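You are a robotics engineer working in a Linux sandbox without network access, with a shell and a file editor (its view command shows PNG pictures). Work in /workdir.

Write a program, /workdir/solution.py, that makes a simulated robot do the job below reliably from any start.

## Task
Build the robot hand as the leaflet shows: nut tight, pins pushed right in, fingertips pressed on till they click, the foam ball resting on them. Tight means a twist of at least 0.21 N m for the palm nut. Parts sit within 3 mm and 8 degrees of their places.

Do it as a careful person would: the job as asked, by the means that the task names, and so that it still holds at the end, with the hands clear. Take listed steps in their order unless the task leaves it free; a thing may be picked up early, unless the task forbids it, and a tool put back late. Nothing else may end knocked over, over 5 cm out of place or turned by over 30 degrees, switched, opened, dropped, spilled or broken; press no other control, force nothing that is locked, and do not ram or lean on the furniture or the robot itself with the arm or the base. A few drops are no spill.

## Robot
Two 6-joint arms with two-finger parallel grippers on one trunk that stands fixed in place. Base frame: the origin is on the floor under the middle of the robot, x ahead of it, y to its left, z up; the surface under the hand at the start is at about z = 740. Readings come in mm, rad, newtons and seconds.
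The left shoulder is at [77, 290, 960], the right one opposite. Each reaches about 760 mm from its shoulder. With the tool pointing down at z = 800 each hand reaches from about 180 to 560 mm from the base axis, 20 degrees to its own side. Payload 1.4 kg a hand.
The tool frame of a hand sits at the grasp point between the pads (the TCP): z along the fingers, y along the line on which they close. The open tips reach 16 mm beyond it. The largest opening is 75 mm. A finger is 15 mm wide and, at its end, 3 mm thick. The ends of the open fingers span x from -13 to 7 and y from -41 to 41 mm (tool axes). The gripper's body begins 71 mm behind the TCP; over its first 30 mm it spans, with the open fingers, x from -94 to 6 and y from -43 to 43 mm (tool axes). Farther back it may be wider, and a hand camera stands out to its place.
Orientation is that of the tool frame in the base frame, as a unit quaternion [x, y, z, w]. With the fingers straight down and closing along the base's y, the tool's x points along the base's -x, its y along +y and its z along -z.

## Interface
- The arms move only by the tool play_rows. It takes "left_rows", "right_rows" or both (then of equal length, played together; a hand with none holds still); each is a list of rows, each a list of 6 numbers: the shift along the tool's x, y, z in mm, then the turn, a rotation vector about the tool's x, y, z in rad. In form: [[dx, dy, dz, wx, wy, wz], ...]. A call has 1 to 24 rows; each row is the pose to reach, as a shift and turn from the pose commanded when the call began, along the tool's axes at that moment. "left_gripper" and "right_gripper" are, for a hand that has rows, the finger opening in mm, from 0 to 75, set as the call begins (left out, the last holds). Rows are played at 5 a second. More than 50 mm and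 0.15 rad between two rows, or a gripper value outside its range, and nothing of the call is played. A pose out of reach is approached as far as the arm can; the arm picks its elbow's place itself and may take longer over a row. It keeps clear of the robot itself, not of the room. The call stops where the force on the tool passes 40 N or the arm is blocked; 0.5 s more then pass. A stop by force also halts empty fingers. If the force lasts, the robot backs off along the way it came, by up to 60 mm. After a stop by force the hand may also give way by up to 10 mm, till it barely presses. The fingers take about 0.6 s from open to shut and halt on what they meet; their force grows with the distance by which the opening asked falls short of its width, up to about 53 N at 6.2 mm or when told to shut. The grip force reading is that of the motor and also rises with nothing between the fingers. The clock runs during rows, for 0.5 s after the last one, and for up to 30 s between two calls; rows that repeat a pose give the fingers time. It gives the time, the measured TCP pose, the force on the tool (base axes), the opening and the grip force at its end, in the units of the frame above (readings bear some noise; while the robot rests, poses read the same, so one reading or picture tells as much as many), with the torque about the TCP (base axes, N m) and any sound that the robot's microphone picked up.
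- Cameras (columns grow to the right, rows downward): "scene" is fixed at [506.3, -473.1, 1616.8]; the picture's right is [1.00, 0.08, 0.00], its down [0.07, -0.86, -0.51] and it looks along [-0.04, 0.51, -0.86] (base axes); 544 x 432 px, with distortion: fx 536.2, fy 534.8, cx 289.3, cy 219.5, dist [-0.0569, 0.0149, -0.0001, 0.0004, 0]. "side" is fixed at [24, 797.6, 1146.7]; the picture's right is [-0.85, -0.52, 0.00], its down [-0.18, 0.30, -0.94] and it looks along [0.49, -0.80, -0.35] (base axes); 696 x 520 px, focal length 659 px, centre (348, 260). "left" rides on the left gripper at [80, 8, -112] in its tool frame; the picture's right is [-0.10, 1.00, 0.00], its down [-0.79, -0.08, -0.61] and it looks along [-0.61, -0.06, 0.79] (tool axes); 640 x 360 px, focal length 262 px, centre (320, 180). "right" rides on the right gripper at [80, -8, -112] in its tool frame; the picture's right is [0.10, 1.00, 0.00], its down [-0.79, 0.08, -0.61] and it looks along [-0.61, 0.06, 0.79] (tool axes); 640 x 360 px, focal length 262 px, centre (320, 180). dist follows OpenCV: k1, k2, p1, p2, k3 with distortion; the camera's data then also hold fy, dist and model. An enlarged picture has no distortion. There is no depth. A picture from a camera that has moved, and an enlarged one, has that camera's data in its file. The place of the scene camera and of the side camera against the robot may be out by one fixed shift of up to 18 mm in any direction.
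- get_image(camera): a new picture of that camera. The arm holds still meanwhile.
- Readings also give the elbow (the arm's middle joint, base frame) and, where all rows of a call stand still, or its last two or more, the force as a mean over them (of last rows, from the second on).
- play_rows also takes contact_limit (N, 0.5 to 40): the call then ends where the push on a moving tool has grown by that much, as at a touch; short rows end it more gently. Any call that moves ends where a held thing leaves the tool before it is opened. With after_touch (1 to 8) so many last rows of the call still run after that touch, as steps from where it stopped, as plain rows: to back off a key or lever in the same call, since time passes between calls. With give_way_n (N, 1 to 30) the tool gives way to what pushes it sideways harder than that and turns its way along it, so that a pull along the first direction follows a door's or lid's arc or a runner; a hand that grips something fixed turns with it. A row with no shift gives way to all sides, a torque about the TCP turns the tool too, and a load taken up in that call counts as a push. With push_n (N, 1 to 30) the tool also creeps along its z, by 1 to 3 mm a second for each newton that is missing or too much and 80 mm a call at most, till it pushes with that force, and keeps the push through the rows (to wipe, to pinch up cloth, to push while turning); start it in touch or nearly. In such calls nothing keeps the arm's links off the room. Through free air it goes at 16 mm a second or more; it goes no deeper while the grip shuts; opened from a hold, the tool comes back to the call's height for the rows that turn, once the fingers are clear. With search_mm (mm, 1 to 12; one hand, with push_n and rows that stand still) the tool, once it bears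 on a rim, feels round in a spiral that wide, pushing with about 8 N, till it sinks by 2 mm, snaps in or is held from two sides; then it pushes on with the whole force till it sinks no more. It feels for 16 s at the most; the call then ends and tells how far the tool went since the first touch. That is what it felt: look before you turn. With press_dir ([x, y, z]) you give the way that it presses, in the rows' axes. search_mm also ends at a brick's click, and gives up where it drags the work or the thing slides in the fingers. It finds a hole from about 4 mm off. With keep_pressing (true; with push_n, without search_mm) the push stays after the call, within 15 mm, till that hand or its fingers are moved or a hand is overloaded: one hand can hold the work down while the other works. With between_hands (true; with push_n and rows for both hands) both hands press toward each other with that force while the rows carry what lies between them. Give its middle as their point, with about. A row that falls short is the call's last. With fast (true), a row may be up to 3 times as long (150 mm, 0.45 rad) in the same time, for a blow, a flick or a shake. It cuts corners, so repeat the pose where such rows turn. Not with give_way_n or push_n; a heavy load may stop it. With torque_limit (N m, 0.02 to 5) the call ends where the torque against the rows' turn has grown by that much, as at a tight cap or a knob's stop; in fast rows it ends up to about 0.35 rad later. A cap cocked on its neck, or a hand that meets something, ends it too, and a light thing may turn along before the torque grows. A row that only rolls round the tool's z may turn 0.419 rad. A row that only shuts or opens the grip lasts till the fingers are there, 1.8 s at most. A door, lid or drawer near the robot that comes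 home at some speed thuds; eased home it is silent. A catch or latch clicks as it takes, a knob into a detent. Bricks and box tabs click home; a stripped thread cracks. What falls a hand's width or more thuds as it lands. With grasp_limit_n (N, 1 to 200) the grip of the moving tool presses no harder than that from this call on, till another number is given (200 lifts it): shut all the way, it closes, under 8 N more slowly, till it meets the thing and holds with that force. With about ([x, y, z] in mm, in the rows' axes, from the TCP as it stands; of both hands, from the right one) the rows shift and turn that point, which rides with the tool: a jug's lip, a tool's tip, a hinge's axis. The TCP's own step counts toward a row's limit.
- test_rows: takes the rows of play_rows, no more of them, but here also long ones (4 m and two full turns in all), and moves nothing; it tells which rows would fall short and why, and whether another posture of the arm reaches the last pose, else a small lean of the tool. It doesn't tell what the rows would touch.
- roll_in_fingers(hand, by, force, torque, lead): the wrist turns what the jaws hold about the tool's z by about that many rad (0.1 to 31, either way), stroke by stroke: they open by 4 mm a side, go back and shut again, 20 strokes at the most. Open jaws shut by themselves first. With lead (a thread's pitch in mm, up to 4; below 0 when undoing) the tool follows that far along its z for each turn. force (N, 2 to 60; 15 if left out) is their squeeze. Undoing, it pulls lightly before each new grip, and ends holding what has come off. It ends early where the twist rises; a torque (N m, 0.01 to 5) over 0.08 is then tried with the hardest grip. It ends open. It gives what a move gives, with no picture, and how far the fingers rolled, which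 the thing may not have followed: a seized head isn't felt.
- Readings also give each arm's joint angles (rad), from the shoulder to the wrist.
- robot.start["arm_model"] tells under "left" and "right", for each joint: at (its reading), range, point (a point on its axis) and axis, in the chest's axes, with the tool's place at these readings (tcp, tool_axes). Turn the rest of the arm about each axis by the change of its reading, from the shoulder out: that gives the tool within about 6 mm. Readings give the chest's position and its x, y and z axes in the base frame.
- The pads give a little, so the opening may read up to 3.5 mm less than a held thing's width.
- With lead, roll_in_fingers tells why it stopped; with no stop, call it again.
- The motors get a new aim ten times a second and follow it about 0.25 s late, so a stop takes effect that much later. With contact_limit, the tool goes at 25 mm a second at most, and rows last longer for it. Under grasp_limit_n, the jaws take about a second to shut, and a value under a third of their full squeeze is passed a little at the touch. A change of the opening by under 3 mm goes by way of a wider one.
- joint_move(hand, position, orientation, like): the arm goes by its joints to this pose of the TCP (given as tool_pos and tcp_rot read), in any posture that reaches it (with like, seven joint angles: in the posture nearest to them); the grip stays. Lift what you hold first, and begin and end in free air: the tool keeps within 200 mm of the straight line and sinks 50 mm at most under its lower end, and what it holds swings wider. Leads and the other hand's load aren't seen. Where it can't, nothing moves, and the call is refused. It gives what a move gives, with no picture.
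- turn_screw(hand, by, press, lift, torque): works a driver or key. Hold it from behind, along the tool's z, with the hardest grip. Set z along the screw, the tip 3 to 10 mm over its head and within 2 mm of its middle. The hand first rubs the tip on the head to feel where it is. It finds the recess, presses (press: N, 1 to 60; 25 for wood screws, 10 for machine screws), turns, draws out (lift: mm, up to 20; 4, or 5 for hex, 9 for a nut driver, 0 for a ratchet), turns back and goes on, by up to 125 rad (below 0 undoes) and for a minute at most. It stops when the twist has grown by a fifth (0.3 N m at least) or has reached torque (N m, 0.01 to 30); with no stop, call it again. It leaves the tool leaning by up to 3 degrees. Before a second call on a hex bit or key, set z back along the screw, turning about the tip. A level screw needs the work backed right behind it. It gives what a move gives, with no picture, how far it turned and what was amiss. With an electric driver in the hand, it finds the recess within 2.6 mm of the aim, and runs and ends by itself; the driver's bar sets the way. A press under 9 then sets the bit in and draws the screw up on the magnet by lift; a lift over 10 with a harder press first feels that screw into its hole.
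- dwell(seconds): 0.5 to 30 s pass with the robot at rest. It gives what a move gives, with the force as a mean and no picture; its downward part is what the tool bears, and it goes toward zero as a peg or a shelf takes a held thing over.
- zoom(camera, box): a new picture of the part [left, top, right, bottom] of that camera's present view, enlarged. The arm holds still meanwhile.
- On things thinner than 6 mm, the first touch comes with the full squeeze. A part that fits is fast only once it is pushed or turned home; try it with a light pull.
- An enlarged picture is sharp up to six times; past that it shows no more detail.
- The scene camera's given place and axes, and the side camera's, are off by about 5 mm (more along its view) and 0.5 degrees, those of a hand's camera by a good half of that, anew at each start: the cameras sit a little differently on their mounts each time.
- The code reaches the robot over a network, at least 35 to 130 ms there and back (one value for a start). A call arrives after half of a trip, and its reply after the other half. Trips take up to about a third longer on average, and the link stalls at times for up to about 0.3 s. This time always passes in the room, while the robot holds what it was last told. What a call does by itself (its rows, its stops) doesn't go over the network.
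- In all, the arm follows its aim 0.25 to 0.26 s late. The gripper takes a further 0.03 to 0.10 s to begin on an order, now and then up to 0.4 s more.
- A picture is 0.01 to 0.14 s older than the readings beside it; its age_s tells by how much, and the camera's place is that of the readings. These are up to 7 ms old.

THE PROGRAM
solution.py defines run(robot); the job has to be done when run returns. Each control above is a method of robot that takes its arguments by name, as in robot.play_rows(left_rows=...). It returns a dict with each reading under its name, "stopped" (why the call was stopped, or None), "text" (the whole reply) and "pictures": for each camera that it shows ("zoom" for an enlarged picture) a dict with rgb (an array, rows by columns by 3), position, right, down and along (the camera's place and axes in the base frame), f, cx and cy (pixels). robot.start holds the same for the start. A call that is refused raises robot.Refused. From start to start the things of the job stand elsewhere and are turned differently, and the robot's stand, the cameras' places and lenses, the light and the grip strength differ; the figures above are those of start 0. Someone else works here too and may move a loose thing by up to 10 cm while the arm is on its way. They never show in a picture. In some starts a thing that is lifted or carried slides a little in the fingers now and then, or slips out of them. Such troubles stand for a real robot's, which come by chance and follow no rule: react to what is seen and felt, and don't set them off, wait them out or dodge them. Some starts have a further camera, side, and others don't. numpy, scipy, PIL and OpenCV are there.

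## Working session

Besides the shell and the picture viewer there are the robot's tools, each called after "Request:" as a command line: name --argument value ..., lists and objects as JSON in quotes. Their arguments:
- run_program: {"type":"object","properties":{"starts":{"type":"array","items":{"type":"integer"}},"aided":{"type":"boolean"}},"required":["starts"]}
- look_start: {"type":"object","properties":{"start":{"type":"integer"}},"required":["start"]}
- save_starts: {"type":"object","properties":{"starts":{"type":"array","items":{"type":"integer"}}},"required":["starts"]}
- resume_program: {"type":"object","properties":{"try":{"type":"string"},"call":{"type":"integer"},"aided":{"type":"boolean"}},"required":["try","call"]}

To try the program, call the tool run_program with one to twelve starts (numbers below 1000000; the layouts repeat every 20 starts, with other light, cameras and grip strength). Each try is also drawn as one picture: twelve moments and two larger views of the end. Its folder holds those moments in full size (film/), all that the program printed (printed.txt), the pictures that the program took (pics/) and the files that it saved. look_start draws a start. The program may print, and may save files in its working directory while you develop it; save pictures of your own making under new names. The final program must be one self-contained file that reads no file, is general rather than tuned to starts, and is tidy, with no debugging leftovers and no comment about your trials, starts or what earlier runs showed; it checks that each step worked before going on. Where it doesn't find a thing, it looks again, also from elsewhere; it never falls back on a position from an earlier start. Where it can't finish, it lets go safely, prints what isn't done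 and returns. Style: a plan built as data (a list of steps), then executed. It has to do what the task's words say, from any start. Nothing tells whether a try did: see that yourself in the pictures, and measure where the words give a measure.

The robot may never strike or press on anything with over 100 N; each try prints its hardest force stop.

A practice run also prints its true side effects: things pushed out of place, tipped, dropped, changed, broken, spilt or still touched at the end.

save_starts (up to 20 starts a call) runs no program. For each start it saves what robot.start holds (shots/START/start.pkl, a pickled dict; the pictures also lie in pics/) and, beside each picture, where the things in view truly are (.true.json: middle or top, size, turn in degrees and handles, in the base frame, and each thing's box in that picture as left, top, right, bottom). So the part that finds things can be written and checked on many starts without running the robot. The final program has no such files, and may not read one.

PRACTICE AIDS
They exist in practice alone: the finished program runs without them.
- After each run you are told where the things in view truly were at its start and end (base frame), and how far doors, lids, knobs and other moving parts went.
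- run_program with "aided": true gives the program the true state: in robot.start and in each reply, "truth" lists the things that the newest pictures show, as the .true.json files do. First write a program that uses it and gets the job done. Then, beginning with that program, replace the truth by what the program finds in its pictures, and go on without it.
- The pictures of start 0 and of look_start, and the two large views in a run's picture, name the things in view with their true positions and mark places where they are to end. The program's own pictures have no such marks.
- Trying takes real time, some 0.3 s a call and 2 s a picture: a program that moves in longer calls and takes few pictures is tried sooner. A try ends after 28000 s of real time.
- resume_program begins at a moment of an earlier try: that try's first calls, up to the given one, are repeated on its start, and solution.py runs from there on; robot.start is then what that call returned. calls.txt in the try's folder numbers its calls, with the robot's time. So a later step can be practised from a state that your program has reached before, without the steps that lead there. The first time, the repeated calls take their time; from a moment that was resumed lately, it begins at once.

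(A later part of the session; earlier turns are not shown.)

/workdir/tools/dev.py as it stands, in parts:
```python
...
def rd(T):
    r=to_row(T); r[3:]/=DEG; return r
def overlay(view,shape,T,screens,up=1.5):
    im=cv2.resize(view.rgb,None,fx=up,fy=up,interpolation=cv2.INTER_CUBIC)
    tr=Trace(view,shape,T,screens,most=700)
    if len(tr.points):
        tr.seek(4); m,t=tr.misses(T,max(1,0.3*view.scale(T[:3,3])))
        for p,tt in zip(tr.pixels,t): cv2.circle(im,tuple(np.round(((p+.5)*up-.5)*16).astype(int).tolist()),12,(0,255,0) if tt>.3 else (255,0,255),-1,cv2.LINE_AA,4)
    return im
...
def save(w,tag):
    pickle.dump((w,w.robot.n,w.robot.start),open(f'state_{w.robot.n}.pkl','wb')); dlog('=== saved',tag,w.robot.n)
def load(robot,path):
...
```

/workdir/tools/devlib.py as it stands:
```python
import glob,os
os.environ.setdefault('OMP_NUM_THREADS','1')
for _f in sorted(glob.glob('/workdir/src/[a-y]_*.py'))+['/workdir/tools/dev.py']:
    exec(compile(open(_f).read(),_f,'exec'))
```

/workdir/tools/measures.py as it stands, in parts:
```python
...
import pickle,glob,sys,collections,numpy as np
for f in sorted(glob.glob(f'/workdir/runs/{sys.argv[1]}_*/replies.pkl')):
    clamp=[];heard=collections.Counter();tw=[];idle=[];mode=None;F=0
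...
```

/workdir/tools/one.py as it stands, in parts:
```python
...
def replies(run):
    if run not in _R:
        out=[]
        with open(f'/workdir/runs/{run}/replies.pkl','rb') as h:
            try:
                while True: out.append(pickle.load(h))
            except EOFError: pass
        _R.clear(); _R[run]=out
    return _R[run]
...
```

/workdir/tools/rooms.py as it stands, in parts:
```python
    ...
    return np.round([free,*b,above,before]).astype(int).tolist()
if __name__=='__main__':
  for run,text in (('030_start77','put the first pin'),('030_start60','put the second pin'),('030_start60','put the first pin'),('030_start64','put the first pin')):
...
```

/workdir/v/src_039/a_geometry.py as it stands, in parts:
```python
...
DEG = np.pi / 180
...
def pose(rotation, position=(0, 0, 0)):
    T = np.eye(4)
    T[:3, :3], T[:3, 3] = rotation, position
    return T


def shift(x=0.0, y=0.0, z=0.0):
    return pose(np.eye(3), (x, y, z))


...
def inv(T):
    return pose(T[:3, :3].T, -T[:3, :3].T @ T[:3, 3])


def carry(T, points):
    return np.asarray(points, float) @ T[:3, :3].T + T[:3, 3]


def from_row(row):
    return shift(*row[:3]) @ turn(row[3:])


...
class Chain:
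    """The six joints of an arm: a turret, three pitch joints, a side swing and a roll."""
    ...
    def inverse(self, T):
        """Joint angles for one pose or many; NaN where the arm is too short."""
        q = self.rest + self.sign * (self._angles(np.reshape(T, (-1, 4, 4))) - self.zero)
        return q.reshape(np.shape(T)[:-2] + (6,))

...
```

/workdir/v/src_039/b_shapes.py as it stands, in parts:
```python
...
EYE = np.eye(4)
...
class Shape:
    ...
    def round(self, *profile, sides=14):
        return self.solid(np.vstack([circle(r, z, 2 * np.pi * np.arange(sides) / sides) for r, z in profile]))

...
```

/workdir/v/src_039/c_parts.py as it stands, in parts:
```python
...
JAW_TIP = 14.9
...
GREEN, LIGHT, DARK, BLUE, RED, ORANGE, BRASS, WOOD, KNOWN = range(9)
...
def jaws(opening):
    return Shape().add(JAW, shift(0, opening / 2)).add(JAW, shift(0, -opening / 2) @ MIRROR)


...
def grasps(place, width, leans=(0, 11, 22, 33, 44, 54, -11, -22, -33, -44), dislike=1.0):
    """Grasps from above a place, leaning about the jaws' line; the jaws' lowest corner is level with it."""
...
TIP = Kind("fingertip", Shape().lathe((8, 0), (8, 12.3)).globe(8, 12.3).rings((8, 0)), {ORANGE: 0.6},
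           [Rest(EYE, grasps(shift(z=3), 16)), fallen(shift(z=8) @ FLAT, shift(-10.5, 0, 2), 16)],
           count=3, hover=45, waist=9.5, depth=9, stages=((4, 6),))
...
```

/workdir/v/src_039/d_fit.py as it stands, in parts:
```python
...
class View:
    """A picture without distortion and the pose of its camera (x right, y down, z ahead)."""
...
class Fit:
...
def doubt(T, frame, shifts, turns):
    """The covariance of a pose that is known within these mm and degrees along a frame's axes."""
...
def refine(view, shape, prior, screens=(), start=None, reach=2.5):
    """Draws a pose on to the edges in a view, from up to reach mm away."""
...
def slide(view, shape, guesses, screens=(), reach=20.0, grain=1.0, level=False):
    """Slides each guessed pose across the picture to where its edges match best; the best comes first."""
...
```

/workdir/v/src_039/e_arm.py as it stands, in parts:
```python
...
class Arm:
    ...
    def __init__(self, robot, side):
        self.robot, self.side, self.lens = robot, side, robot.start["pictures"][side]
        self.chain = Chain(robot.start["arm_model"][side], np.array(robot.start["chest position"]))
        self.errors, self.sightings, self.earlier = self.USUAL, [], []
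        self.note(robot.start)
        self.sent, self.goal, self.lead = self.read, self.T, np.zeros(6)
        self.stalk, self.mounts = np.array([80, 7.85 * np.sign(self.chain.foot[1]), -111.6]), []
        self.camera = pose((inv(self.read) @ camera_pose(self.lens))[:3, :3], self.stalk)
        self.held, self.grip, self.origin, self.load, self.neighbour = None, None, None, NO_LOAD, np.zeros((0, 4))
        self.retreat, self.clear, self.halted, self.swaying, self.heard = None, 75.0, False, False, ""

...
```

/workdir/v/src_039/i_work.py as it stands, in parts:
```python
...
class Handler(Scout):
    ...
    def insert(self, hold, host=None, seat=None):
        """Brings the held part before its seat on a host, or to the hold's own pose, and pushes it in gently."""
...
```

```bash
cd /workdir && ls runs/039_start210/pics | grep png | sort -n | tail -42 | tr '\n' ' '; cat src/d_fit.py
```

```text
1263_zoom.png 1265_zoom.png 1266_zoom.png 1267_zoom.png 1268_zoom.png 1269_zoom.png 1270_zoom.png 1271_zoom.png 1272_zoom.png 1273_zoom.png 1276_zoom.png 1277_zoom.png 1278_zoom.png 1279_zoom.png 1282_zoom.png 1283_zoom.png 1284_zoom.png 1285_zoom.png 1288_zoom.png 1289_zoom.png 1290_zoom.png 1291_zoom.png 1294_zoom.png 1295_zoom.png 1296_zoom.png 1297_zoom.png 1301_zoom.png 1302_zoom.png 1303_zoom.png 1304_zoom.png 1307_zoom.png 1308_zoom.png 1309_zoom.png 1310_zoom.png 1313_zoom.png 1314_zoom.png 1315_zoom.png 1316_zoom.png 1319_zoom.png 1320_zoom.png 1321_zoom.png 1322_zoom.png 

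# ---------------------------------------------------------------- fitting models to pictures

TINTS = ((GREEN, 0, 0), (LIGHT, 0.2, 0.11), (BLUE, -0.03, 0.42), (RED, 0.8, 0.07), (ORANGE, 0.78, -0.35),
         (ORANGE, 0.85, -0.6), (BRASS, 0.25, -0.4), (BRASS, 0.42, -0.55), (WOOD, 0.45, -0.1))


class View:
    """A picture without distortion and the pose of its camera (x right, y down, z ahead)."""

    def __init__(self, picture, T=None):
        rgb = np.ascontiguousarray(picture["rgb"], np.uint8)
        self.f, self.centre = picture["f"], np.array([picture["cx"], picture["cy"]]) - 0.5
        if picture.get("dist") is not None:
            lens = np.array([[self.f, 0, self.centre[0]], [0, self.f, self.centre[1]], [0, 0, 1]])
            given = lens.copy()
            given[1, 1] = picture.get("fy", self.f)
            rgb = cv2.undistort(rgb, given, np.asarray(picture["dist"], float), None, lens)
        self.rgb, self.size = rgb, np.array(rgb.shape[1::-1])
        self.T = camera_pose(picture) if T is None else T
        logs = cv2.GaussianBlur(np.sqrt(rgb.astype(np.float32) + 8), (0, 0), 0.7)
        self.tones = logs @ np.float32([[0.33, 0.9, -0.4], [0.33, -0.9, -0.4], [0.33, 0, 0.8]])
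        self.heed = np.ones(rgb.shape[:2], np.float32)

    @cached_property
    def colours(self):
        """The name of each pixel's colour, with the table's green as the measure of the light."""
        logs = np.log(cv2.GaussianBlur(self.rgb.astype(np.float32), (0, 0), 1) + 6)
        shades = logs @ np.float32([[1, 0, 0.33], [-1, -1, 0.33], [0, 1, 0.33]])
        greenness = -(shades[..., 0] + shades[..., 1]) * (shades[..., 0] - shades[..., 1] < 0.5)
        shades -= np.median(shades[greenness >= np.percentile(greenness, 93) - 0.13], axis=0)
        nearest = np.argmin([((shades[..., :2] - np.float32(t[1:])) ** 2).sum(2) for t in TINTS], axis=0)
        names = np.uint8([t[0] for t in TINTS])[nearest]
        return np.where((names == LIGHT) & (shades[..., 2] < -0.3), np.uint8(DARK), names)

    def crop(self, centre, radius):
        """The part of the view round a point."""
        half = 1.3 * radius * self.scale(centre)
        middle = np.clip(self.project(centre), 0, self.size)
        low, high = np.int32(np.clip([middle - half, middle + half], 0, self.size))
        part = copy(self)
        for layer in ("rgb", "tones", "heed", "colours"):
            setattr(part, layer, getattr(self, layer)[low[1]:high[1], low[0]:high[0]])
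        part.centre, part.size = self.centre - low, high - low
        return part

    def only(self, mask):
        """The view with no heed for edges that do not border on a mask."""
        view = copy(self)
        view.heed = cv2.dilate(np.float32(mask), np.ones((7, 7)))
        return view

    def project(self, points):
        local = carry(inv(self.T), points)
        return self.centre + self.f * local[..., :2] / np.maximum(local[..., 2:], 1)

    def holds(self, pixels, border=2):
        return ((pixels > border) & (pixels < self.size - 1 - border)).all(-1)

    def scale(self, point):
        """Pixels to the millimetre at a point."""
        return self.f / max(carry(inv(self.T), point)[2], 1)

    def on_level(self, pixels, z):
        """Where the rays of these pixels meet a level plane."""
        flat = (np.asarray(pixels, float) - self.centre) / self.f
        rays = flat @ self.T[:3, :2].T + self.T[:3, 2]
        return self.T[:3, 3] + rays * (z - self.T[2, 3]) / np.minimum(rays[..., 2:], -1e-3)


def camera_pose(picture):
    axes = np.c_[picture["right"], picture["down"], picture["along"]]
    return pose(Rotation.from_matrix(axes).as_matrix(), picture["position"])


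def mosaic(robot, camera, count):
    """A camera's whole picture, count times as fine, pieced together from enlarged ones."""
    whole = robot.start["pictures"][camera]
    height, width = whole["rgb"].shape[:2]
    lens = {key: count * whole[key] for key in ("f", "cx", "cy")}
    rgb = np.zeros((count * height, count * width, 3), np.uint8)
    size = np.array([width, height]) * 1.06 / count
    for cell in np.ndindex(count, count):
        corner = ((width, height) - size) * cell / (count - 1)
        tile = robot.zoom(camera=camera, box=[int(v) for v in (*corner, *(corner + size))])["pictures"]["zoom"]
        k = lens["f"] / tile["f"]
        u, v = (lens[key] - 0.5 - k * (tile[key] - 0.5) for key in ("cx", "cy"))
        cv2.warpAffine(np.uint8(tile["rgb"]), np.array([[k, 0, u], [0, k, v]]), rgb.shape[1::-1], rgb,
                       borderMode=cv2.BORDER_TRANSPARENT)
    return {**tile, **lens, "rgb": rgb}


def sample(image, pixels):
    return cv2.remap(image, np.float32(pixels), None, cv2.INTER_LINEAR, borderMode=cv2.BORDER_REPLICATE)


class Trace:
    """The edges of a shape that a view should show, and the steps of colour found across them."""

    def __init__(self, view, shape, T, screens=(), most=420):
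        eye = view.T[:3, 3]
        own_eye = carry(inv(T), eye)
        points, tangents, curves = shape.outline(own_eye)
        keep = np.flatnonzero(view.holds(view.project(carry(T, points))))
        stride = max(len(keep) / (1.7 * most), 1.5 / view.scale(T[:3, 3]), 1)
        keep = keep[(np.arange(int(len(keep) / stride)) * stride).astype(int)]
        for screen in screens:
            keep = keep[~screen.hides(carry(T, points[keep]), eye, 0.3)]
        keep = keep[~shape.hides(points[keep], own_eye)]
        self.view, self.stride, self.points, self.curves = view, stride, points[keep], curves[keep]
        self.pixels = view.project(carry(T, self.points))
        along = unit(view.project(carry(T, self.points + 0.1 * tangents[keep])) - self.pixels)
        self.normals = along[:, ::-1] * (1, -1)
        self.steps = self.strengths = None

    def seek(self, reach):
        """Finds the few strongest steps of colour within reach (pixels) across each edge point."""
        offsets = np.arange(-int(reach) - 2, int(reach) + 3)
        lines = self.pixels[:, None] + offsets[:, None] * self.normals[:, None]
        along = self.normals[:, None, ::-1] * (1.3, -1.3)
        tones = sum(sample(self.view.tones, lines + k * along) for k in (-1, 0, 1)) / 3
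        slope = np.linalg.norm(tones[:, 2:] - tones[:, :-2], axis=2)
        before, here, after = slope[:, :-2], slope[:, 1:-1], slope[:, 2:]
        peaks = np.where((here > before) & (here >= after), here, 0) * sample(self.view.heed, lines[:, 2:-2])
        places = offsets[2:-2] + 0.5 * (after - before) / np.maximum(2 * here - before - after, 1e-6)
        best = np.argsort(-peaks, axis=1)[:, :4]
        peaks = np.take_along_axis(peaks, best, 1)
        self.steps = np.where(peaks > 0, np.take_along_axis(places, best, 1), 0)
        self.strengths = peaks ** 2 / (peaks ** 2 + 0.5 ** 2) * np.sqrt(peaks / np.maximum(peaks[:, :1], 1e-6))

    def misses(self, T, blur):
        """How far each edge point lies from its likeliest step (pixels), and the trust in that."""
        moved = ((self.view.project(carry(T, self.points)) - self.pixels) * self.normals).sum(1)
        apart = self.steps - moved[:, None]
        trust = self.strengths * np.exp(-0.5 * (apart / blur) ** 2)
        sharp = trust ** 2 + 1e-30
        return (apart * sharp).sum(1) / sharp.sum(1), trust.max(1)

    def agreement(self, T):
        """The share of the edges that is found, all directions counting alike, and their length as seen (mm)."""
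        scale = self.view.scale(T[:3, 3])
        apart = cdist(self.pixels, self.pixels) / (self.stride * scale)
        lengths = 1.77 * self.stride / np.exp(-apart ** 2).sum(1)
        spans = self.normals.T @ (self.normals * lengths[:, None]) + 5 * np.eye(2)
        weights = (self.normals @ np.linalg.inv(spans) * self.normals).sum(1) * lengths
        return np.average(self.misses(T, max(1.0, 0.3 * scale))[1], weights=weights), lengths.sum()

    def slopes(self, T):
        """How the edge points move across their edges with a shift and turn along the shape's axes."""
        M = inv(self.view.T) @ T
        local = carry(M, self.points)
        across = np.c_[self.normals, -(self.normals * local[:, :2]).sum(1) / local[:, 2]]
        across = (across * self.view.f / local[:, 2:]) @ M[:3, :3]
        return np.c_[across, np.cross(self.points, across)]

    def equations(self, T, blur):
        """Normal equations for the pose. Each curve may lie a little off as a whole, as chamfers do."""
        miss, trust = self.misses(T, blur)
        rows = np.c_[self.slopes(T), miss]
        weights = trust / (0.6 * blur) ** 2
        system = rows.T @ (rows * weights[:, None])
        member = (self.curves == np.unique(self.curves)[:, None]) * weights
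        sums, bias = member @ rows, 0.1 * self.view.scale(T[:3, 3]) + 0.1
        system -= sums.T @ (sums / (member.sum(1) + bias ** -2)[:, None])
        return system[:6, :6], system[:6, 6]


@dataclass
class Fit:
    T: np.ndarray
    doubt: np.ndarray
    score: float = 0.0
    length: float = 0.0

    @property
    def merit(self):
        return (self.score - 0.25) * np.sqrt(self.length)


def doubt(T, frame, shifts, turns):
    """The covariance of a pose that is known within these mm and degrees along a frame's axes."""
    M = inv(T) @ frame
    R = M[:3, :3]
    spans = np.block([[R, np.cross(M[:3, 3], R.T).T], [np.zeros((3, 3)), R]])
    spans = spans * np.r_[np.ones(3) * shifts, np.ones(3) * turns * DEG]
    return spans @ spans.T


def refine(view, shape, prior, screens=(), start=None, reach=2.5):
    """Draws a pose on to the edges in a view, from up to reach mm away."""
    T, weight = prior.T if start is None else start, np.linalg.inv(prior.doubt)
    for share in (1, 0.45, 0.2):
        trace = Trace(view, shape, T, screens)
        if len(trace.points) < 9:
            return Fit(prior.T, prior.doubt)
        span = max(3.0, share * reach * view.scale(T[:3, 3]))
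        trace.seek(1.3 * span)
        for narrowing in (0.7, 0.6, 0.5, 0.4, 0.33):
            system, pull = trace.equations(T, narrowing * span)
            T = T @ from_row(np.linalg.solve(weight + system, pull + weight @ to_row(inv(T) @ prior.T)))
    return Fit(T, np.linalg.inv(weight + system), *trace.agreement(T))


def slide(view, shape, guesses, screens=(), reach=20.0, grain=1.0, level=False):
    """Slides each guessed pose across the picture to where its edges match best; the best comes first."""
    middle = shape.points().mean(0)
    centre = carry(guesses[0], middle)
    shrink = min(1.0, 1 / (grain * view.scale(centre)))
    span = max(2, round(reach * view.scale(centre) * shrink))
    tones = cv2.resize(view.tones, None, fx=shrink, fy=shrink, interpolation=cv2.INTER_AREA)
    dx, dy = (cv2.Sobel(tones, cv2.CV_32F, *order, scale=0.25) for order in ((1, 0), (0, 1)))
    xx, xy, yy = ((a * b) @ np.ones(3, np.float32) for a, b in ((dx, dx), (dx, dy), (dy, dy)))
    maps, heed = [], cv2.resize(view.heed, xx.shape[::-1], interpolation=cv2.INTER_AREA)
    for angle in np.arange(8) * np.pi / 8:
        c, s = float(np.cos(angle)), float(np.sin(angle))
        share = (c * c * xx + 2 * c * s * xy + s * s * yy) / (xx + yy + 0.6)
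        maps.append(np.pad(cv2.GaussianBlur(heed * share * share, (0, 0), 0.6), span + 1, constant_values=0.1))
    found = []
    for T in guesses:
        trace = Trace(view, shape, T, screens, most=220)
        if len(trace.points) < 12:
            continue
        bins = np.round(heading(trace.normals.T) * 8 / np.pi).astype(int) % 8
        cells = np.round((trace.pixels + 0.5) * shrink - 0.5).astype(int)
        votes = sum(maps[b][v + 1:v + 2 * span + 2, u + 1:u + 2 * span + 2] for b, (u, v) in zip(bins, cells))
        v, u = np.unravel_index(votes.argmax(), votes.shape)
        move, here = np.array([u - span, v - span]) / shrink, carry(T, middle)
        there = (view.on_level(view.project(here) + move, here[2]) if level
                 else here + view.T[:3, :2] @ move / view.scale(here))
        found.append((votes.max() / len(bins), shift(*(there - here)) @ T))
    return [T for _, T in sorted(found, key=lambda pair: -pair[0])]
```

```bash
cd /workdir && ls runs/039_start210/pics | grep png | sort -n | awk -F_ '$1>985 && $1<1015' | tr '\n' ' '; cat > /tmp/a.py <<'E'
import sys,json; sys.path.insert(0,'/workdir/tools')
from devlib import *
def pic(p):
    d=json.load(open(p+'.json')); return d
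print(pic('runs/040_start210/pics/1007_zoom'))
print(pic('runs/040_start210/pics/1008_left'))
E
python3 /tmp/a.py; sed -n 60,140p src/c_parts.py
```

```text
996_zoom.png 1001_zoom.png 1012_zoom.png {'position': [290.1, -77.4, 841.5], 'right': [0.9024, 0.4301, 0.0278], 'down': [0.1953, -0.4656, 0.8631], 'along': [0.3842, -0.7735, -0.5041], 'f': 697.8, 'cx': 320.0, 'cy': 213.3, 'age_s': 0.038}
{'position': [290.6, -77.0, 841.7], 'right': [0.9019, 0.4311, 0.0278], 'down': [0.1958, -0.4655, 0.8631], 'along': [0.3851, -0.7729, -0.5043], 'f': 261.7, 'cx': 320.0, 'cy': 180.0, 'age_s': 0.025}
    ends = [circle(9.06, z, (30 + 60 * np.arange(6)) * DEG) for z in (0.1, 15.8)]
    shape = Shape().solid(np.vstack(ends)).line(*ends[0], closed=True).line(*ends[1], closed=True)
    for a, b in zip(*ends):
        shape.line(a, b)
    return shape.lathe((1.4, -27.7), (2.95, -26), (2.95, 0.1)).rings((1.4, -27.7), (2.95, -26), (2.95, 0.1))


def jaw_shape():
    inner = [(5.49, 0, JAW_TIP), (5.8, 0, 0.8), (6.03, 3.22, -51.4)]
    outer = [(5.49, 2.97, JAW_TIP), (5.99, 7.56, -12.4), (6.07, 21.63, -46.1)]
    rear = [(-6.18, 0, JAW_TIP), (-26.7, 0.5, -9.4), (-45.6, 2.1, -29.4)]
    shape = Shape().line(*outer).line(outer[0], inner[0], *rear)
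    shape.solid(inner[:2] + outer[:2] + rear[:2] + [(-6.18, 2.97, JAW_TIP), (-26.7, 6, -9.4)])
    shape.solid(inner[1:] + outer[1:] + rear[1:] + [(-45.6, 14, -29.4), (-26.7, 6, -9.4), (-45.6, 21.6, -51.4)])
    return shape.solid([rear[2], (-45.6, 14, -29.4), inner[2], outer[2], *corners((-94, 6), (3.3, 21.6), (-62, -71))])


def wrist_shape():
    """The gripper's body, the camera on its stick and the wrist."""
    shape = Shape().solid(corners((-94, 6), (-44, 44), (-101, -71))).solid(corners((-5, 85), (-14, 14), (-131, -116)))
    shape.solid(carry(shift(80, 0, -112) @ turn(-EY * 38 * DEG), corners((-14, 14), (-22, 22), (-28, 0))))
    return shape.add(Shape().round((42, -101), (42, -200), sides=8), shift(-44))


JAW, WRIST, MIRROR = jaw_shape(), wrist_shape(), np.diag([1.0, -1, 1, 1])


def jaws(opening):
    return Shape().add(JAW, shift(0, opening / 2)).add(JAW, shift(0, -opening / 2) @ MIRROR)


def gripper(opening):
    return jaws(opening).add(WRIST)


@dataclass(eq=False)
class Grasp:
    """The tool's pose in the part's frame, the part's width there, and how little the grasp is liked.

    The jaws come and go square to their closing line, except in a skew grasp, which they leave along their own axis.
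    """
    tool: np.ndarray
    width: float
    cost: float
    skew: bool = False


def grasps(place, width, leans=(0, 11, 22, 33, 44, 54, -11, -22, -33, -44), dislike=1.0):
    """Grasps from above a place, leaning about the jaws' line; the jaws' lowest corner is level with it."""
    found = []
    for lean in np.array(leans) * DEG:
        rise = 5.9 * (np.cos(lean) + abs(np.sin(lean)))
        tool = place @ shift(z=rise) @ turn(-EY * lean) @ DOWN @ shift(z=5.9 - JAW_TIP)
        found.append(Grasp(tool, width, lean ** 2 * (dislike if lean > 0 else 2)))
    return found


def either_way(place, width, **more):
    return grasps(place, width, **more) + grasps(place @ turn(EZ * np.pi), width, **more)


def poking(yaw, lean, roll):
    """The shut jaws with their tip just over a spot; the angles are in degrees."""
    tool = standing(0, 0, yaw * DEG, 4) @ turn(-EY * lean * DEG) @ DOWN @ turn(EZ * roll * DEG)
    return Grasp(tool @ shift(z=-JAW_TIP), 0, lean / 70, skew=True)


@dataclass(eq=False)
class Rest:
    """A way in which a part can lie on the table, and the grasps that take it from there."""
    T: np.ndarray
    grasps: list


def fallen(T, place, width, **more):
    return Rest(T, either_way(inv(T) @ place, width, **more))


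def fallen_finger(side):
    """A finger on its flat side is taken by the middle link."""
    flat = turn(EX * side * 90 * DEG)
```

```bash
cd /workdir && cat > /tmp/a.py <<'E'
import sys,json; sys.path.insert(0,'/workdir/tools')
from devlib import *
np.set_printoptions(precision=2)
def pic(p):
    d=json.load(open(p+'.json')); d['rgb']=np.array(Image.open(p+'.png').convert('RGB')); return d
ims=[]
for p in ('runs/039_start210/pics/996_zoom','runs/039_start210/pics/1001_zoom','runs/040_start210/pics/1007_zoom'):
    v=View(pic(p))
    m=v.colours==ORANGE
    n,lab,st,cen=cv2.connectedComponentsWithStats(np.uint8(m)); k=1+np.argmax(st[1:,4]); c=cen[k]; w=st[k,2]
    depth=v.f*16/w
    ray=np.r_[(c-v.centre)/v.f,1]*depth
    P=carry(v.T,ray)
    T=shift(*(P-(0,0,10)))
    f=Fit(T,doubt(T,T,10,3))
    for r in (4,2.5,2.5): f=refine(v,TIP.shape,Fit(f.T,doubt(T,T,10,3)),reach=r)
    print(p,'cam',v.T[:3,3],'along',v.T[:3,2],'tip foot (read frame)',f.T[:3,3],f.score,'in cam',carry(inv(v.T)@f.T,(0,0,10)), 'tilt',f.T[:2,2]/DEG)
    ims.append(overlay(v,TIP.shape,f.T,[],1))
Image.fromarray(np.vstack(ims)).save('/tmp/o.png')
E
python3 /tmp/a.py
```

```text
runs/039_start210/pics/996_zoom cam [288.8 -83.  885.1] along [ 0.4  -0.75 -0.53] tip foot (read frame) [ 336.32 -171.46  744.35] 0.9181665556182979 in cam [ -1.74 -58.29 154.27] tilt [ 1.18 -0.13]
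runs/039_start210/pics/1001_zoom cam [289.7 -76.9 857.6] along [ 0.39 -0.76 -0.52] tip foot (read frame) [ 336.87 -172.41  744.09] 0.9060471077778925 in cam [ -2.7  -33.25 144.84] tilt [ 1.26 -0.24]
runs/040_start210/pics/1007_zoom cam [290.1 -77.4 841.5] along [ 0.38 -0.77 -0.5 ] tip foot (read frame) [ 335.26 -173.84  742.69] 0.9138583739269415 in cam [ -3.01 -22.92 136.75] tilt [1.11 0.26]
```

View /tmp/o.png

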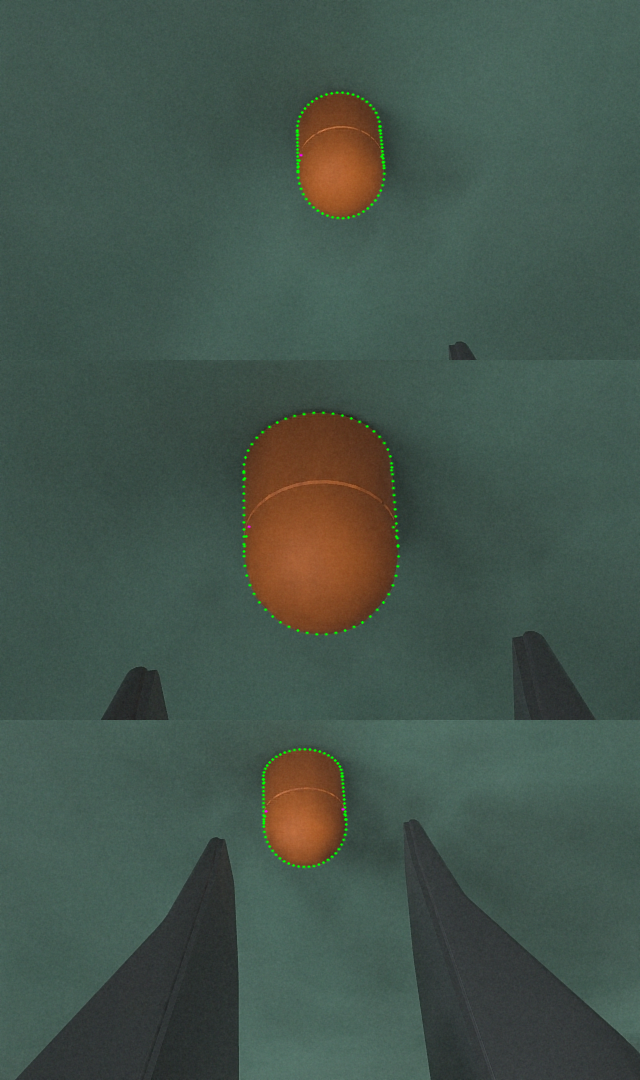

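```bash
cd /workdir && cat > /tmp/a.py <<'E'
import sys,json; sys.path.insert(0,'/workdir/tools')
from devlib import *
np.set_printoptions(precision=2)
def pic(p):
    d=json.load(open(p+'.json')); d['rgb']=np.array(Image.open(p+'.png').convert('RGB')); return d
read=pose(Rotation.from_quat([0.484, 0.854, -0.098, 0.164]).as_matrix(),[343.3, -180.9, 769.0])
v=View(pic('runs/040_start210/pics/1007_zoom'))
cam=pose((inv(read)@v.T)[:3,:3],[80,7.85,-111.6]); print(cam, (inv(read)@v.T)[:3,3])
v.T=cam; shape=jaws(36)
fit=Fit(EYE,doubt(EYE,cam,0.5,0.2)); st=slide(v,shape,[EYE],reach=16)[0]; print('slide',st[:3,3])
fit=refine(v,shape,Fit(EYE,doubt(EYE,cam,2.5,0.2)),start=st); print(fit.score,rd(fit.T))
cam=inv(fit.T)@cam
print('tip centre in tool',carry(cam,[ -3.01,-22.92,136.75]), JAW_TIP)
for g in TIP.rests[0].grasps[:4]: print(carry(inv(g.tool),(0,0,10)))
Image.fromarray(overlay(v,shape,fit.T,[],1)).save('/tmp/o.png')
E
python3 /tmp/a.py; ls runs/039_start210/pics | grep png | sort -n | head -50 | tr '\n' ' '
```

```text
[[  -0.1    -0.79   -0.61   80.  ]
 [   1.     -0.08   -0.06    7.85]
 [   0.     -0.61    0.79 -111.6 ]
 [   0.      0.      0.      1.  ]] [  80.46    6.71 -110.82]
slide [ 3.25 -0.68  2.45]
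0.862736925401985 [ 5.55 -0.47 -2.71  0.28 -0.08 -0.07]
tip centre in tool [ 9.53 -1.28 13.26] 14.9
[0.  0.  7.9]
[-0.02  0.    8.92]
[0.25 0.   9.63]
[0.63 0.   9.97]
000_left.png 000_right.png 000_scene.png 000_side.png 002_zoom.png 004_zoom.png 006_zoom.png 008_zoom.png 011_zoom.png 013_zoom.png 017_zoom.png 018_zoom.png 019_zoom.png 020_zoom.png 022_zoom.png 023_zoom.png 024_zoom.png 025_zoom.png 026_zoom.png 031_zoom.png 035_zoom.png 038_zoom.png 042_zoom.png 046_zoom.png 049_zoom.png 053_zoom.png 061_zoom.png 065_zoom.png 068_zoom.png 072_zoom.png 076_zoom.png 079_zoom.png 083_zoom.png 092_zoom.png 095_zoom.png 107_zoom.png 118_zoom.png 120_zoom.png 129_zoom.png 147_zoom.png 150_zoom.png 159_zoom.png 174_zoom.png 177_zoom.png 187_zoom.png 198_zoom.png 201_zoom.png 204_zoom.png 208_zoom.png 211_zoom.png 
```

```bash
cd /workdir && cat > tools/camcheck.py <<'E'
import sys,json; sys.path.insert(0,'/workdir/tools')
from devlib import *
np.set_printoptions(precision=2)
def pic(p):
    d=json.load(open(p+'.json')); d['rgb']=np.array(Image.open(p+'.png').convert('RGB')); return d
def nominal(side):
    s=1 if side=='left' else -1
    R=np.c_[[-0.10*s,1,0],[-0.79,-0.08*s,-0.61],[-0.61,-0.06*s,0.79]]
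    return pose(Rotation.from_matrix(R).as_matrix(),[80,7.85*s,-111.6])
def camera(run,side,ims=None):
    cam=nominal(side); fit=Fit(EYE,doubt(EYE,cam,2.5,0.2)); sc=[]
    for n,o in zip((2,4,6) if side=='left' else (8,11,13),(75,45,15)):
        fs=sorted(glob.glob(f'runs/{run}/pics/0[01]?_zoom.png'))
        f=fs[(0 if side=='left' else 3)+(75,45,15).index(o)]
        v=View(pic(f[:-4])); v.T=cam; shape=jaws(o)
        st=fit.T if fit.length else slide(v,shape,[EYE],reach=8)[0]
        fit=refine(v,shape,fit,start=st); sc.append(round(fit.score,2))
        if ims is not None: ims.append(overlay(v,shape,fit.T,[],1))
    return inv(fit.T)@cam,fit,sc
if __name__=='__main__':
    for run in sys.argv[1:]:
        ims=[]
        for side in ('left','right'):
            cam,fit,sc=camera(run,side,ims); print(run,side,rd(fit.T),[float(s) for s in sc])
    Image.fromarray(np.hstack([np.vstack(ims[:3]),np.vstack(ims[3:])])).save('/tmp/o.png')
E
python3 tools/camcheck.py 039_start21{9,8,7,0}
```

```text
039_start219 left [-3.57  0.59 -0.15  0.01  0.43  0.05] [0.88, 0.87, 0.88]
039_start219 right [ 2.22  0.98 -0.04 -0.32  0.03 -0.15] [0.9, 0.89, 0.87]
039_start218 left [ 2.46 -3.3  -1.83 -0.05  0.4   0.23] [0.89, 0.9, 0.91]
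039_start218 right [-0.15 -1.09 -3.47  0.19  0.02 -0.06] [0.83, 0.87, 0.91]
039_start217 left [-0.53  0.61  1.94 -0.02  0.2  -0.02] [0.85, 0.85, 0.78]
039_start217 right [ 0.65  1.21 -1.81  0.22  0.3   0.07] [0.82, 0.79, 0.85]
039_start210 left [ 5.8  -0.23 -2.76  0.22  0.07 -0.03] [0.85, 0.86, 0.8]
039_start210 right [ 2.    0.72 -4.02  0.03  0.18 -0.12] [0.72, 0.73, 0.73]
```

View /tmp/o.png

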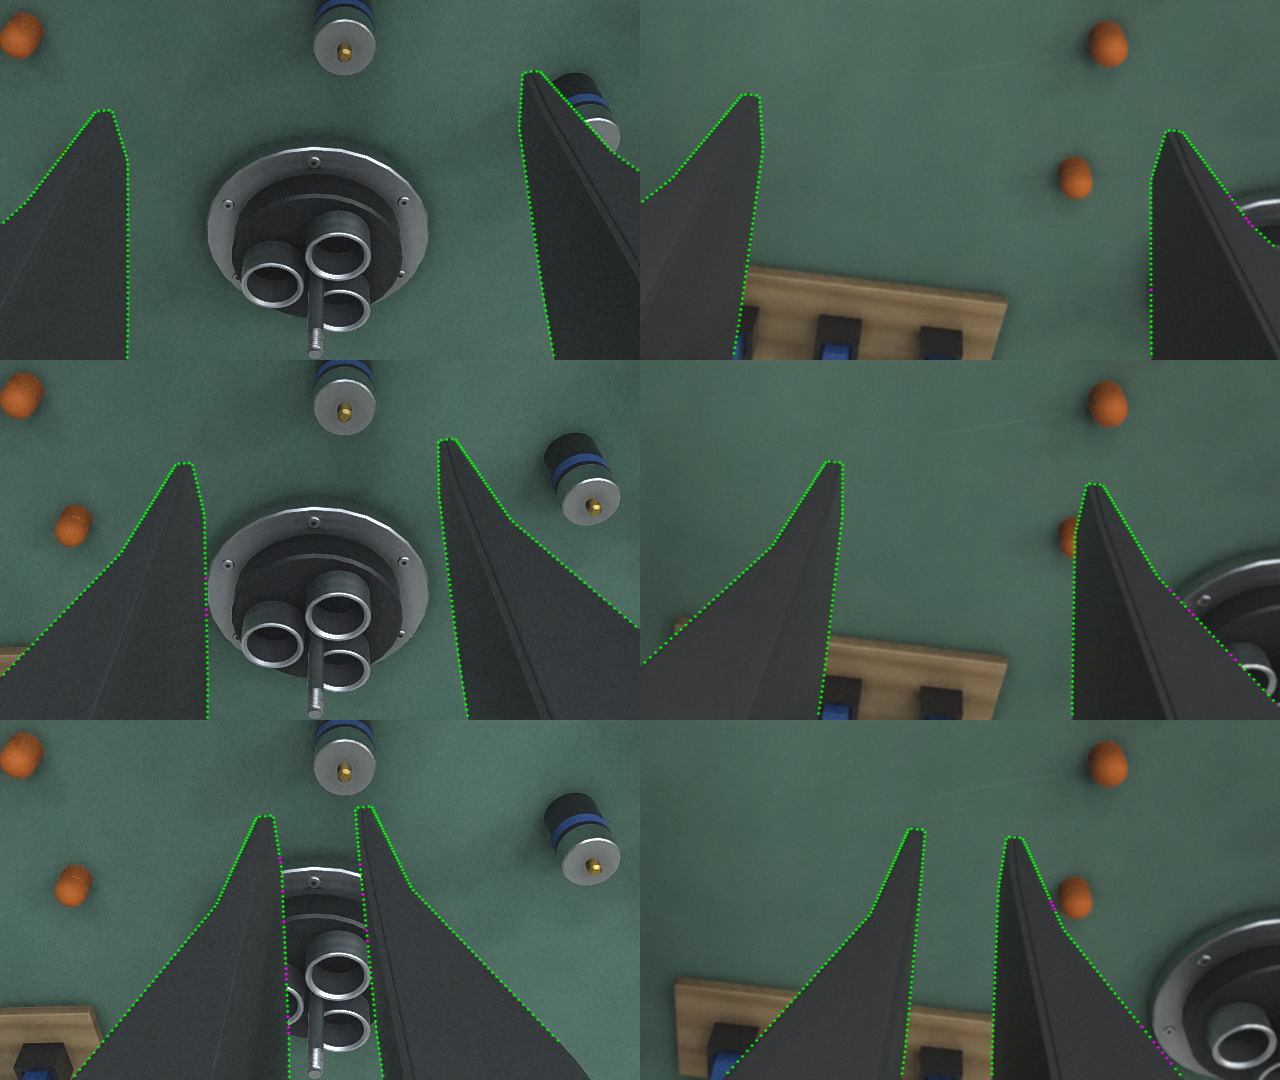

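```bash
cd /workdir && cat tools/rep.py; ls runs/*/replies.pkl | tr '\n' ' ' | sed 's#runs/##g; s#/replies.pkl##g'; sed -n '/^class Chain/,$p' src/a_geometry.py
```

```text
import re,sys
run,side,a,b=sys.argv[1],sys.argv[2],int(sys.argv[3]),int(sys.argv[4])
for x in ('\n'+open(f'/workdir/runs/{run}/replies.txt').read()).split('\n#')[1:]:
    n=int(x.split()[0])
    if a<=n<=b:
        known=('left','right','chest','stops so','clock')
        print(n,x.split()[1],*[m for key in('clock',side+'_tool_pos',side+'_wrist_force',side+'_torque',side+'_grip_width') for m in re.findall(key+': (.*)',x)],*([l[:90] for l in x.split('\n')[1:] if l and not l.startswith(known)] if 'zoom' not in x[:12] else []))
018_start0 019_start0 020_start0 021_start0 022_start24 022_start29 022_start32 022_start33 022_start34 022_start35 022_start36 022_start37 022_start38 022_start39 024_start29 024_start32 024_start35 024_start37 024_start41 024_start42 024_start43 024_start45 024_start46 024_start47 025_start29 025_start32 025_start35 025_start37 025_start41 025_start42 025_start43 025_start45 025_start46 025_start47 026_start45 027_start45 028_start40 028_start44 028_start48 028_start49 028_start50 028_start51 028_start52 028_start53 028_start54 028_start56 029_start55 029_start57 029_start58 029_start59 029_start61 029_start62 029_start63 029_start65 029_start66 029_start67 030_start101 030_start60 030_start64 030_start68 030_start69 030_start72 030_start73 030_start77 030_start79 030_start81 031_start1 031_start101 031_start21 031_start41 031_start61 031_start81 032_start101 032_start61 032_start81 033_start1 033_start101 033_start21 033_start41 033_start61 034_start121 034_start60 034_start72 034_start77 034_start82 034_start83 034_start85 034_start86 034_start87 034_start90 037_start205 038_start20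 038_start23 038_start25 038_start31 038_start35 038_start37 class Chain:
    """The six joints of an arm: a turret, three pitch joints, a side swing and a roll."""
    USED = [0, 1, 3, 4, 5, 6]

    def __init__(self, model, chest):
        self.rest = np.array(model["at"])[self.USED]
        self.low, self.high = np.array(model["range"])[self.USED].T
        self.points = np.array(model["point"])[self.USED] + chest
        self.axes = unit(np.array(model["axis"])[self.USED])
        axes = Rotation.from_matrix(np.array(model["tool_axes"]).T).as_matrix()
        self.tool = pose(axes, np.array(model["tcp"]) + chest)
        wrist = self.points[5] + self.axes[5] * ((self.points[4] - self.points[5]) @ self.axes[5])
        self.wrist = carry(inv(self.tool), wrist)
        self.foot = self.points[0, :2]
        self.offset = np.linalg.norm(self.points[1, :2] - self.foot)
        self.upper, self.fore, self.drop = np.linalg.norm(np.diff([*self.points[1:4], wrist], axis=0), axis=1)
        self.zero = self._angles(self.tool[None])[0]
        nudged = np.array([self.forward(self.rest + 0.01 * e) for e in np.eye(6)])
        self.sign = np.sign(np.diag(self._angles(nudged) - self.zero))

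    def links(self, q):
        """How far each link has moved from its rest pose."""
        T, moved = np.eye(4), []
        for point, axis, angle in zip(self.points, self.axes, q - self.rest):
            R = cv2.Rodrigues(axis * angle)[0]
            T = T @ pose(R, point - R @ point)
            moved.append(T)
        return moved

    def forward(self, q):
        return self.links(q)[-1] @ self.tool

    def jacobian(self, q, point=(0, 0, 0)):
        """The shift (m) and turn of a point of the tool for a turn of each joint, in the base's axes."""
        links = np.array(self.links(q))
        axes = np.einsum("jab,jb->ja", links[:, :3, :3], self.axes)
        points = np.einsum("jab,jb->ja", links[:, :3, :3], self.points) + links[:, :3, 3]
        return np.c_[np.cross(axes, carry(links[-1] @ self.tool, point) - points) / 1000, axes].T

    def _angles(self, T):
        x, z = T[:, :3, 0], T[:, :3, 2]
        wrist = T[:, :3, :3] @ self.wrist + T[:, :3, 3]
        flat = wrist[:, :2] - self.foot
        out = np.c_[unit(flat), np.zeros(len(T))]
        side = np.cross(EZ, out)
        pitch = np.arctan2((z * out).sum(1), -z[:, 2])
        lean = np.arcsin(np.clip((z * side).sum(1), -1, 1))
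        inward = -(out * np.cos(pitch)[:, None] + EZ * np.sin(pitch)[:, None])
        roll = np.arctan2((np.cross(inward, x) * z).sum(1), (inward * x).sum(1))
        r = np.linalg.norm(flat, axis=1) - self.offset - self.drop * np.sin(pitch)
        h = wrist[:, 2] - self.points[1, 2] + self.drop * np.cos(pitch)
        cosine = (r * r + h * h - self.upper ** 2 - self.fore ** 2) / (2 * self.upper * self.fore)
        elbow = np.where(np.abs(cosine) < 1.04, np.arccos(np.clip(cosine, -1, 0.997)), np.nan)
        shoulder = np.arctan2(r, h) - np.arctan2(self.fore * np.sin(elbow), self.upper + self.fore * np.cos(elbow))
        return np.c_[np.arctan2(flat[:, 1], flat[:, 0]), shoulder, elbow, -pitch - shoulder - elbow, lean, roll]

    def inverse(self, T):
        """Joint angles for one pose or many; NaN where the arm is too short."""
        q = self.rest + self.sign * (self._angles(np.reshape(T, (-1, 4, 4))) - self.zero)
        return q.reshape(np.shape(T)[:-2] + (6,))

    def slack(self, q):
        """The least angle that any joint has left; below zero it is out of reach."""
        room = np.minimum(q - self.low, self.high - q)
        room[..., 2] -= 0.48
        return np.nan_to_num(room.min(-1), nan=-1.0)
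```

```bash
cd /workdir && cat > tools/trail.py <<'E'
import sys; sys.path.insert(0,'/workdir/tools')
from devlib import *
np.set_printoptions(precision=3)
def replies(run):
    f=open(f'runs/{run}/replies.pkl','rb'); start=pickle.load(f); out=[]
    while True:
        try: n,k,r=pickle.load(f); r.pop('pictures',0); out.append((n,k,r))
        except Exception: break
    return start,out
def trails(run):
    start,reps=replies(run); rows=[]
    ch={s:Chain(start['arm_model'][s],np.array(start['chest position'])) for s in ('left','right')}
    rp=lambda r,s:pose(Rotation.from_quat(r[f'{s}_tcp_rot']).as_matrix(),r[f'{s}_tool_pos'])
    sent={s:rp(start,s) for s in ch}; halted={s:0 for s in ch}
    for i,(n,k,r) in enumerate(reps):
        for s in ch:
            if f'{s}_rows' in k:
                sent[s]=sent[s]@from_row(np.array(k[f'{s}_rows'][-1]))
                if r['stopped']: halted[s]+=1; sent[s]=rp(r,s)
                d=ch[s].inverse(sent[s])-ch[s].inverse(rp(r,s))
                rows.append((i+1,s,halted[s],k.get(f'{s}_gripper'),d,len(k[f'{s}_rows']),ch[s].inverse(rp(r,s))))
    return ch,rows,reps
if __name__=='__main__':
    for run in sys.argv[1:]:
        ch,rows,reps=trails(run)
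        for s in ch:
            D=np.array([rows[j-1][4] for j in range(1,len(rows)) if rows[j][1]==s and rows[j][3]==0 and not rows[j][2]])
            if len(D): print(run,s[0],len(D),'min',D.min(0),'max',D.max(0))
    print(ch['left'].low,ch['left'].high)
E
python3 tools/trail.py $(ls runs | grep -E '^(029|034)')
```

```text
029_start55 l 3 min [-0.005  0.    -0.009 -0.009  0.    -0.004] max [0.003 0.013 0.009 0.006 0.007 0.01 ]
029_start55 r 13 min [-0.002 -0.019 -0.013 -0.215 -0.002 -0.01 ] max [0.011 0.103 0.152 0.001 0.011 0.004]
029_start57 l 25 min [-0.004 -0.015 -0.01  -0.012 -0.006 -0.01 ] max [0.006 0.011 0.016 0.007 0.004 0.009]
029_start57 r 13 min [-0.004 -0.005 -0.013 -0.007 -0.009 -0.003] max [0.005 0.01  0.016 0.01  0.001 0.008]
029_start58 l 23 min [-0.002 -0.012 -0.007 -0.012 -0.008 -0.008] max [0.004 0.009 0.013 0.005 0.005 0.006]
029_start58 r 14 min [-0.008 -0.004 -0.014 -0.005 -0.006 -0.008] max [0.001 0.008 0.006 0.008 0.011 0.004]
029_start59 l 27 min [-0.001 -0.011 -0.007 -0.01  -0.007 -0.006] max [0.009 0.007 0.01  0.01  0.007 0.009]
029_start59 r 4 min [-0.002  0.006 -0.017  0.003 -0.003 -0.003] max [ 0.003  0.016 -0.002  0.009  0.003  0.006]
029_start61 l 23 min [-0.005 -0.011 -0.022 -0.008 -0.006 -0.009] max [0.006 0.013 0.007 0.011 0.005 0.005]
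029_start61 r 22 min [-0.01  -0.009 -0.022 -0.047 -0.008 -0.006] max [0.005 0.032 0.039 0.016 0.006 0.005]
029_start62 l 15 min [-0.005 -0.014 -0.009 -0.01  -0.005 -0.002] max [0.004 0.005 0.01  0.007 0.005 0.005]
029_start62 r 5 min [-0.002 -0.005 -0.026 -0.005 -0.003  0.001] max [0.004 0.007 0.007 0.024 0.002 0.011]
029_start63 l 22 min [-0.007 -0.011 -0.01  -0.01  -0.006 -0.005] max [0.006 0.01  0.009 0.011 0.006 0.01 ]
029_start63 r 18 min [-0.008  0.001 -0.014 -0.04  -0.009 -0.011] max [0.001 0.034 0.026 0.008 0.006 0.006]
029_start65 l 10 min [-0.004 -0.012 -0.029 -0.016 -0.002 -0.006] max [0.004 0.02  0.021 0.016 0.005 0.009]
029_start65 r 15 min [-0.004 -0.016 -0.007 -0.019 -0.002 -0.008] max [0.008 0.017 0.026 0.003 0.01  0.011]
029_start66 l 6 min [-0.003  0.003 -0.017 -0.006 -0.004 -0.007] max [0.006 0.011 0.005 0.013 0.001 0.004]
029_start66 r 2 min [-0.006  0.005 -0.02   0.003 -0.008 -0.013] max [-0.005  0.018 -0.005  0.013 -0.002 -0.004]
029_start67 l 23 min [-0.008 -0.009 -0.021 -0.012 -0.006 -0.009] max [0.006 0.019 0.01  0.01  0.004 0.01 ]
029_start67 r 1 min [-0.    -0.003 -0.013  0.011 -0.    -0.004] max [-0.    -0.003 -0.013  0.011 -0.    -0.004]
034_start121 l 15 min [-0.004 -0.005 -0.013 -0.014 -0.01  -0.005] max [0.011 0.014 0.019 0.013 0.006 0.006]
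034_start121 r 15 min [-0.005 -0.01  -0.01  -0.012 -0.005 -0.004] max [0.004 0.011 0.006 0.011 0.004 0.005]
034_start60 l 15 min [ 0.001 -0.007 -0.006 -0.007 -0.     0.001] max [0.009 0.009 0.002 0.002 0.008 0.007]
034_start60 r 10 min [-0.003 -0.015 -0.002 -0.011 -0.007 -0.008] max [0.004 0.009 0.016 0.003 0.005 0.003]
034_start72 l 18 min [-0.004 -0.01  -0.007 -0.009 -0.003 -0.008] max [0.002 0.01  0.01  0.007 0.008 0.008]
034_start72 r 8 min [-0.006  0.005 -0.013 -0.009 -0.007 -0.004] max [0.002 0.012 0.005 0.008 0.006 0.005]
034_start77 l 16 min [-0.007 -0.012 -0.021 -0.006 -0.01  -0.007] max [0.003 0.018 0.009 0.016 0.006 0.007]
034_start77 r 14 min [-0.002 -0.007 -0.001 -0.016 -0.011 -0.012] max [0.005 0.008 0.016 0.005 0.008 0.007]
034_start82 l 15 min [-0.002 -0.008 -0.009 -0.012 -0.001 -0.006] max [0.004 0.012 0.014 0.006 0.006 0.006]
034_start82 r 14 min [-0.004 -0.009 -0.007 -0.018 -0.011 -0.001] max [0.004 0.02  0.027 0.004 0.007 0.013]
034_start83 l 14 min [-0.006 -0.012 -0.005 -0.004 -0.008 -0.007] max [0.005 0.004 0.007 0.007 0.005 0.007]
034_start83 r 19 min [-0.006 -0.013 -0.016 -0.017 -0.005 -0.006] max [0.008 0.011 0.025 0.011 0.008 0.005]
034_start85 l 16 min [-0.004 -0.011 -0.022 -0.004 -0.005 -0.003] max [0.005 0.016 0.006 0.014 0.005 0.006]
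034_start85 r 12 min [-0.003 -0.009 -0.012 -0.008 -0.002 -0.009] max [0.005 0.014 0.01  0.005 0.006 0.006]
034_start86 l 1 min [ 0.002  0.01  -0.005  0.    -0.002 -0.001] max [ 0.002  0.01  -0.005  0.    -0.002 -0.001]
034_start86 r 5 min [-0.013  0.012 -0.016 -0.005  0.003 -0.008] max [-0.007  0.018 -0.006  0.008  0.012 -0.005]
034_start87 l 1 min [ 0.002  0.008  0.001 -0.004 -0.002  0.006] max [ 0.002  0.008  0.001 -0.004 -0.002  0.006]
034_start87 r 1 min [ 0.004  0.004  0.005 -0.004  0.003  0.002] max [ 0.004  0.004  0.005 -0.004  0.003  0.002]
034_start90 l 18 min [-0.003 -0.012 -0.008 -0.015 -0.005 -0.006] max [0.005 0.009 0.013 0.006 0.007 0.009]
034_start90 r 7 min [-0.014  0.006 -0.032 -0.002  0.001 -0.008] max [ 0.001  0.016 -0.006  0.021  0.004  0.004]
[-2.583 -1.536  0.035 -1.536  0.035 -2.059] [3.019 2.059 3.054 1.536 3.107 2.059]
```

```bash
cd /workdir && cat > tools/pattern.py <<'E'
import sys,json,glob
for run in sys.argv[1:]:
    L=[l.split() for l in open(f'/workdir/runs/{run}/calls.txt') if l[0].isdigit()]
    s='';t=0
    for l in L:
        d=float(l[1])-t;t=float(l[1])
        s+='z' if l[3]!='play_rows' else '.' if d<0.93 else '-' if d<2.5 else '='
    print(run)
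    for i in range(0,len(s),100): print(f'{i+1:5d}',s[i:i+100])
E
python3 tools/pattern.py 039_start210; cat runs/039_start210/printed.txt | cut -c1-200 | head -20; head -3 runs/039_start210/calls.txt
```

```text
039_start210
    1 .z-z-z-z-z-z==zzzzzzzzz=-.z=.z=.z=.z=.z=.z=.z===-.z=.z=.z=.z=.z=.z=.z==-==.z-.z-...----.z-.-----=.z-
  101 z-.----.z-...----==-==.z-.z-.---=.z-.----==-==.z-.z-..---=.z-.------.z=.z=.z=.z=.z=.z===-.z=.z=.z=.z
  201 =.z=.z=.z==-=.z-.z-.---=.zz-.zz------z---=-.z=-.z-.z-...---=.zz-.zz-...-----z---=-.z==.z-.z-...---=.
  301 zz-zz-...-----z---=-.z-=.z-z-.---=.zz-..zz-...--=--z---=-.z==.z-z-.---=.zz-.zz----z---=-.z-=.z-.z-.=
  401 ..-==.-==.-==.-==-==.-==-==.-==-==.-==-==.-==.-==.-==-==.-==-==.-==-==-----------=-.z=-==.z-.z-...--
  501 -=.zz-.zz-..---=--z---=-.z==-==.z-z-.-.---=.zz-..zz-..--=--z---=-.z=-==.z-.z-----=.zz-...zz-..--=--z
  601 ---=-.z-=.z-z-...---==.zz-...zz-...--=--z---=-.z==-==.z-..z-...----.z-.----==-==.z-.z-.---=.zz-.zz-.
  701 ..--=-----z---==-.z====-.z-.z-=---==-==.z-.z----==.z-.----====-==.z-..z-...---=.zz-.zz-...-------z--
  801 -==-.z=.z-.z-...=----=.z-..z-.---==.zz-..zz--------z---=-.z=.z-z-...=---==-==.z-.z-.---=..zz-...zz-.
  901 ..--=-=-zz-.zz-...--=-=------==-==.z-...z-...----=.z-..=-.zzzz==zzzzzzzzz=.zzzz=.zzzz=.zzzz=.zzzz==-
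 1001 .zzzz=.zzzz=.zzzz=.zzzz=zzzzzzzzz=.zzzz=.zzzz=.zzzz=.zzzz==.zzzz=.zzzz=.zzzz=.zzzz=zzzzzzzzz=.zzzz=.
 1101 zzzz=.zzzz=.zzzz==.zzzz=.zzzz=.zzzz=.zzzz=zzzzzzzzz=.zzzz=.zzzz=.zzzz=.zzzz==.zzzz=.zzzz=.zzzz=.zzzz
 1201 =zzzzzzzzz=.zzzz=.zzzz=.zzzz=.zzzz==.zzzz=.zzzz=.zzzz=.zzzz=
put the second fingertip on the second finger: the jaws missed the fingertip
put the second fingertip on the second finger: the fingertip is not where it was
put the second fingertip on the second finger: not to be found: fingertip
put the second fingertip on the second finger: not to be found: fingertip
put the second fingertip on the second finger: not to be found: fingertip
put the second fingertip on the second finger: not to be found: fingertip
put the second fingertip on the second finger: not to be found: fingertip
Not done: put the second fingertip on the second finger; put the third fingertip on the third finger; put the foam ball on the palm plate; take the hands away
1 0.8 s play_rows
2 0.9 s zoom
3 1.9 s play_rows
```

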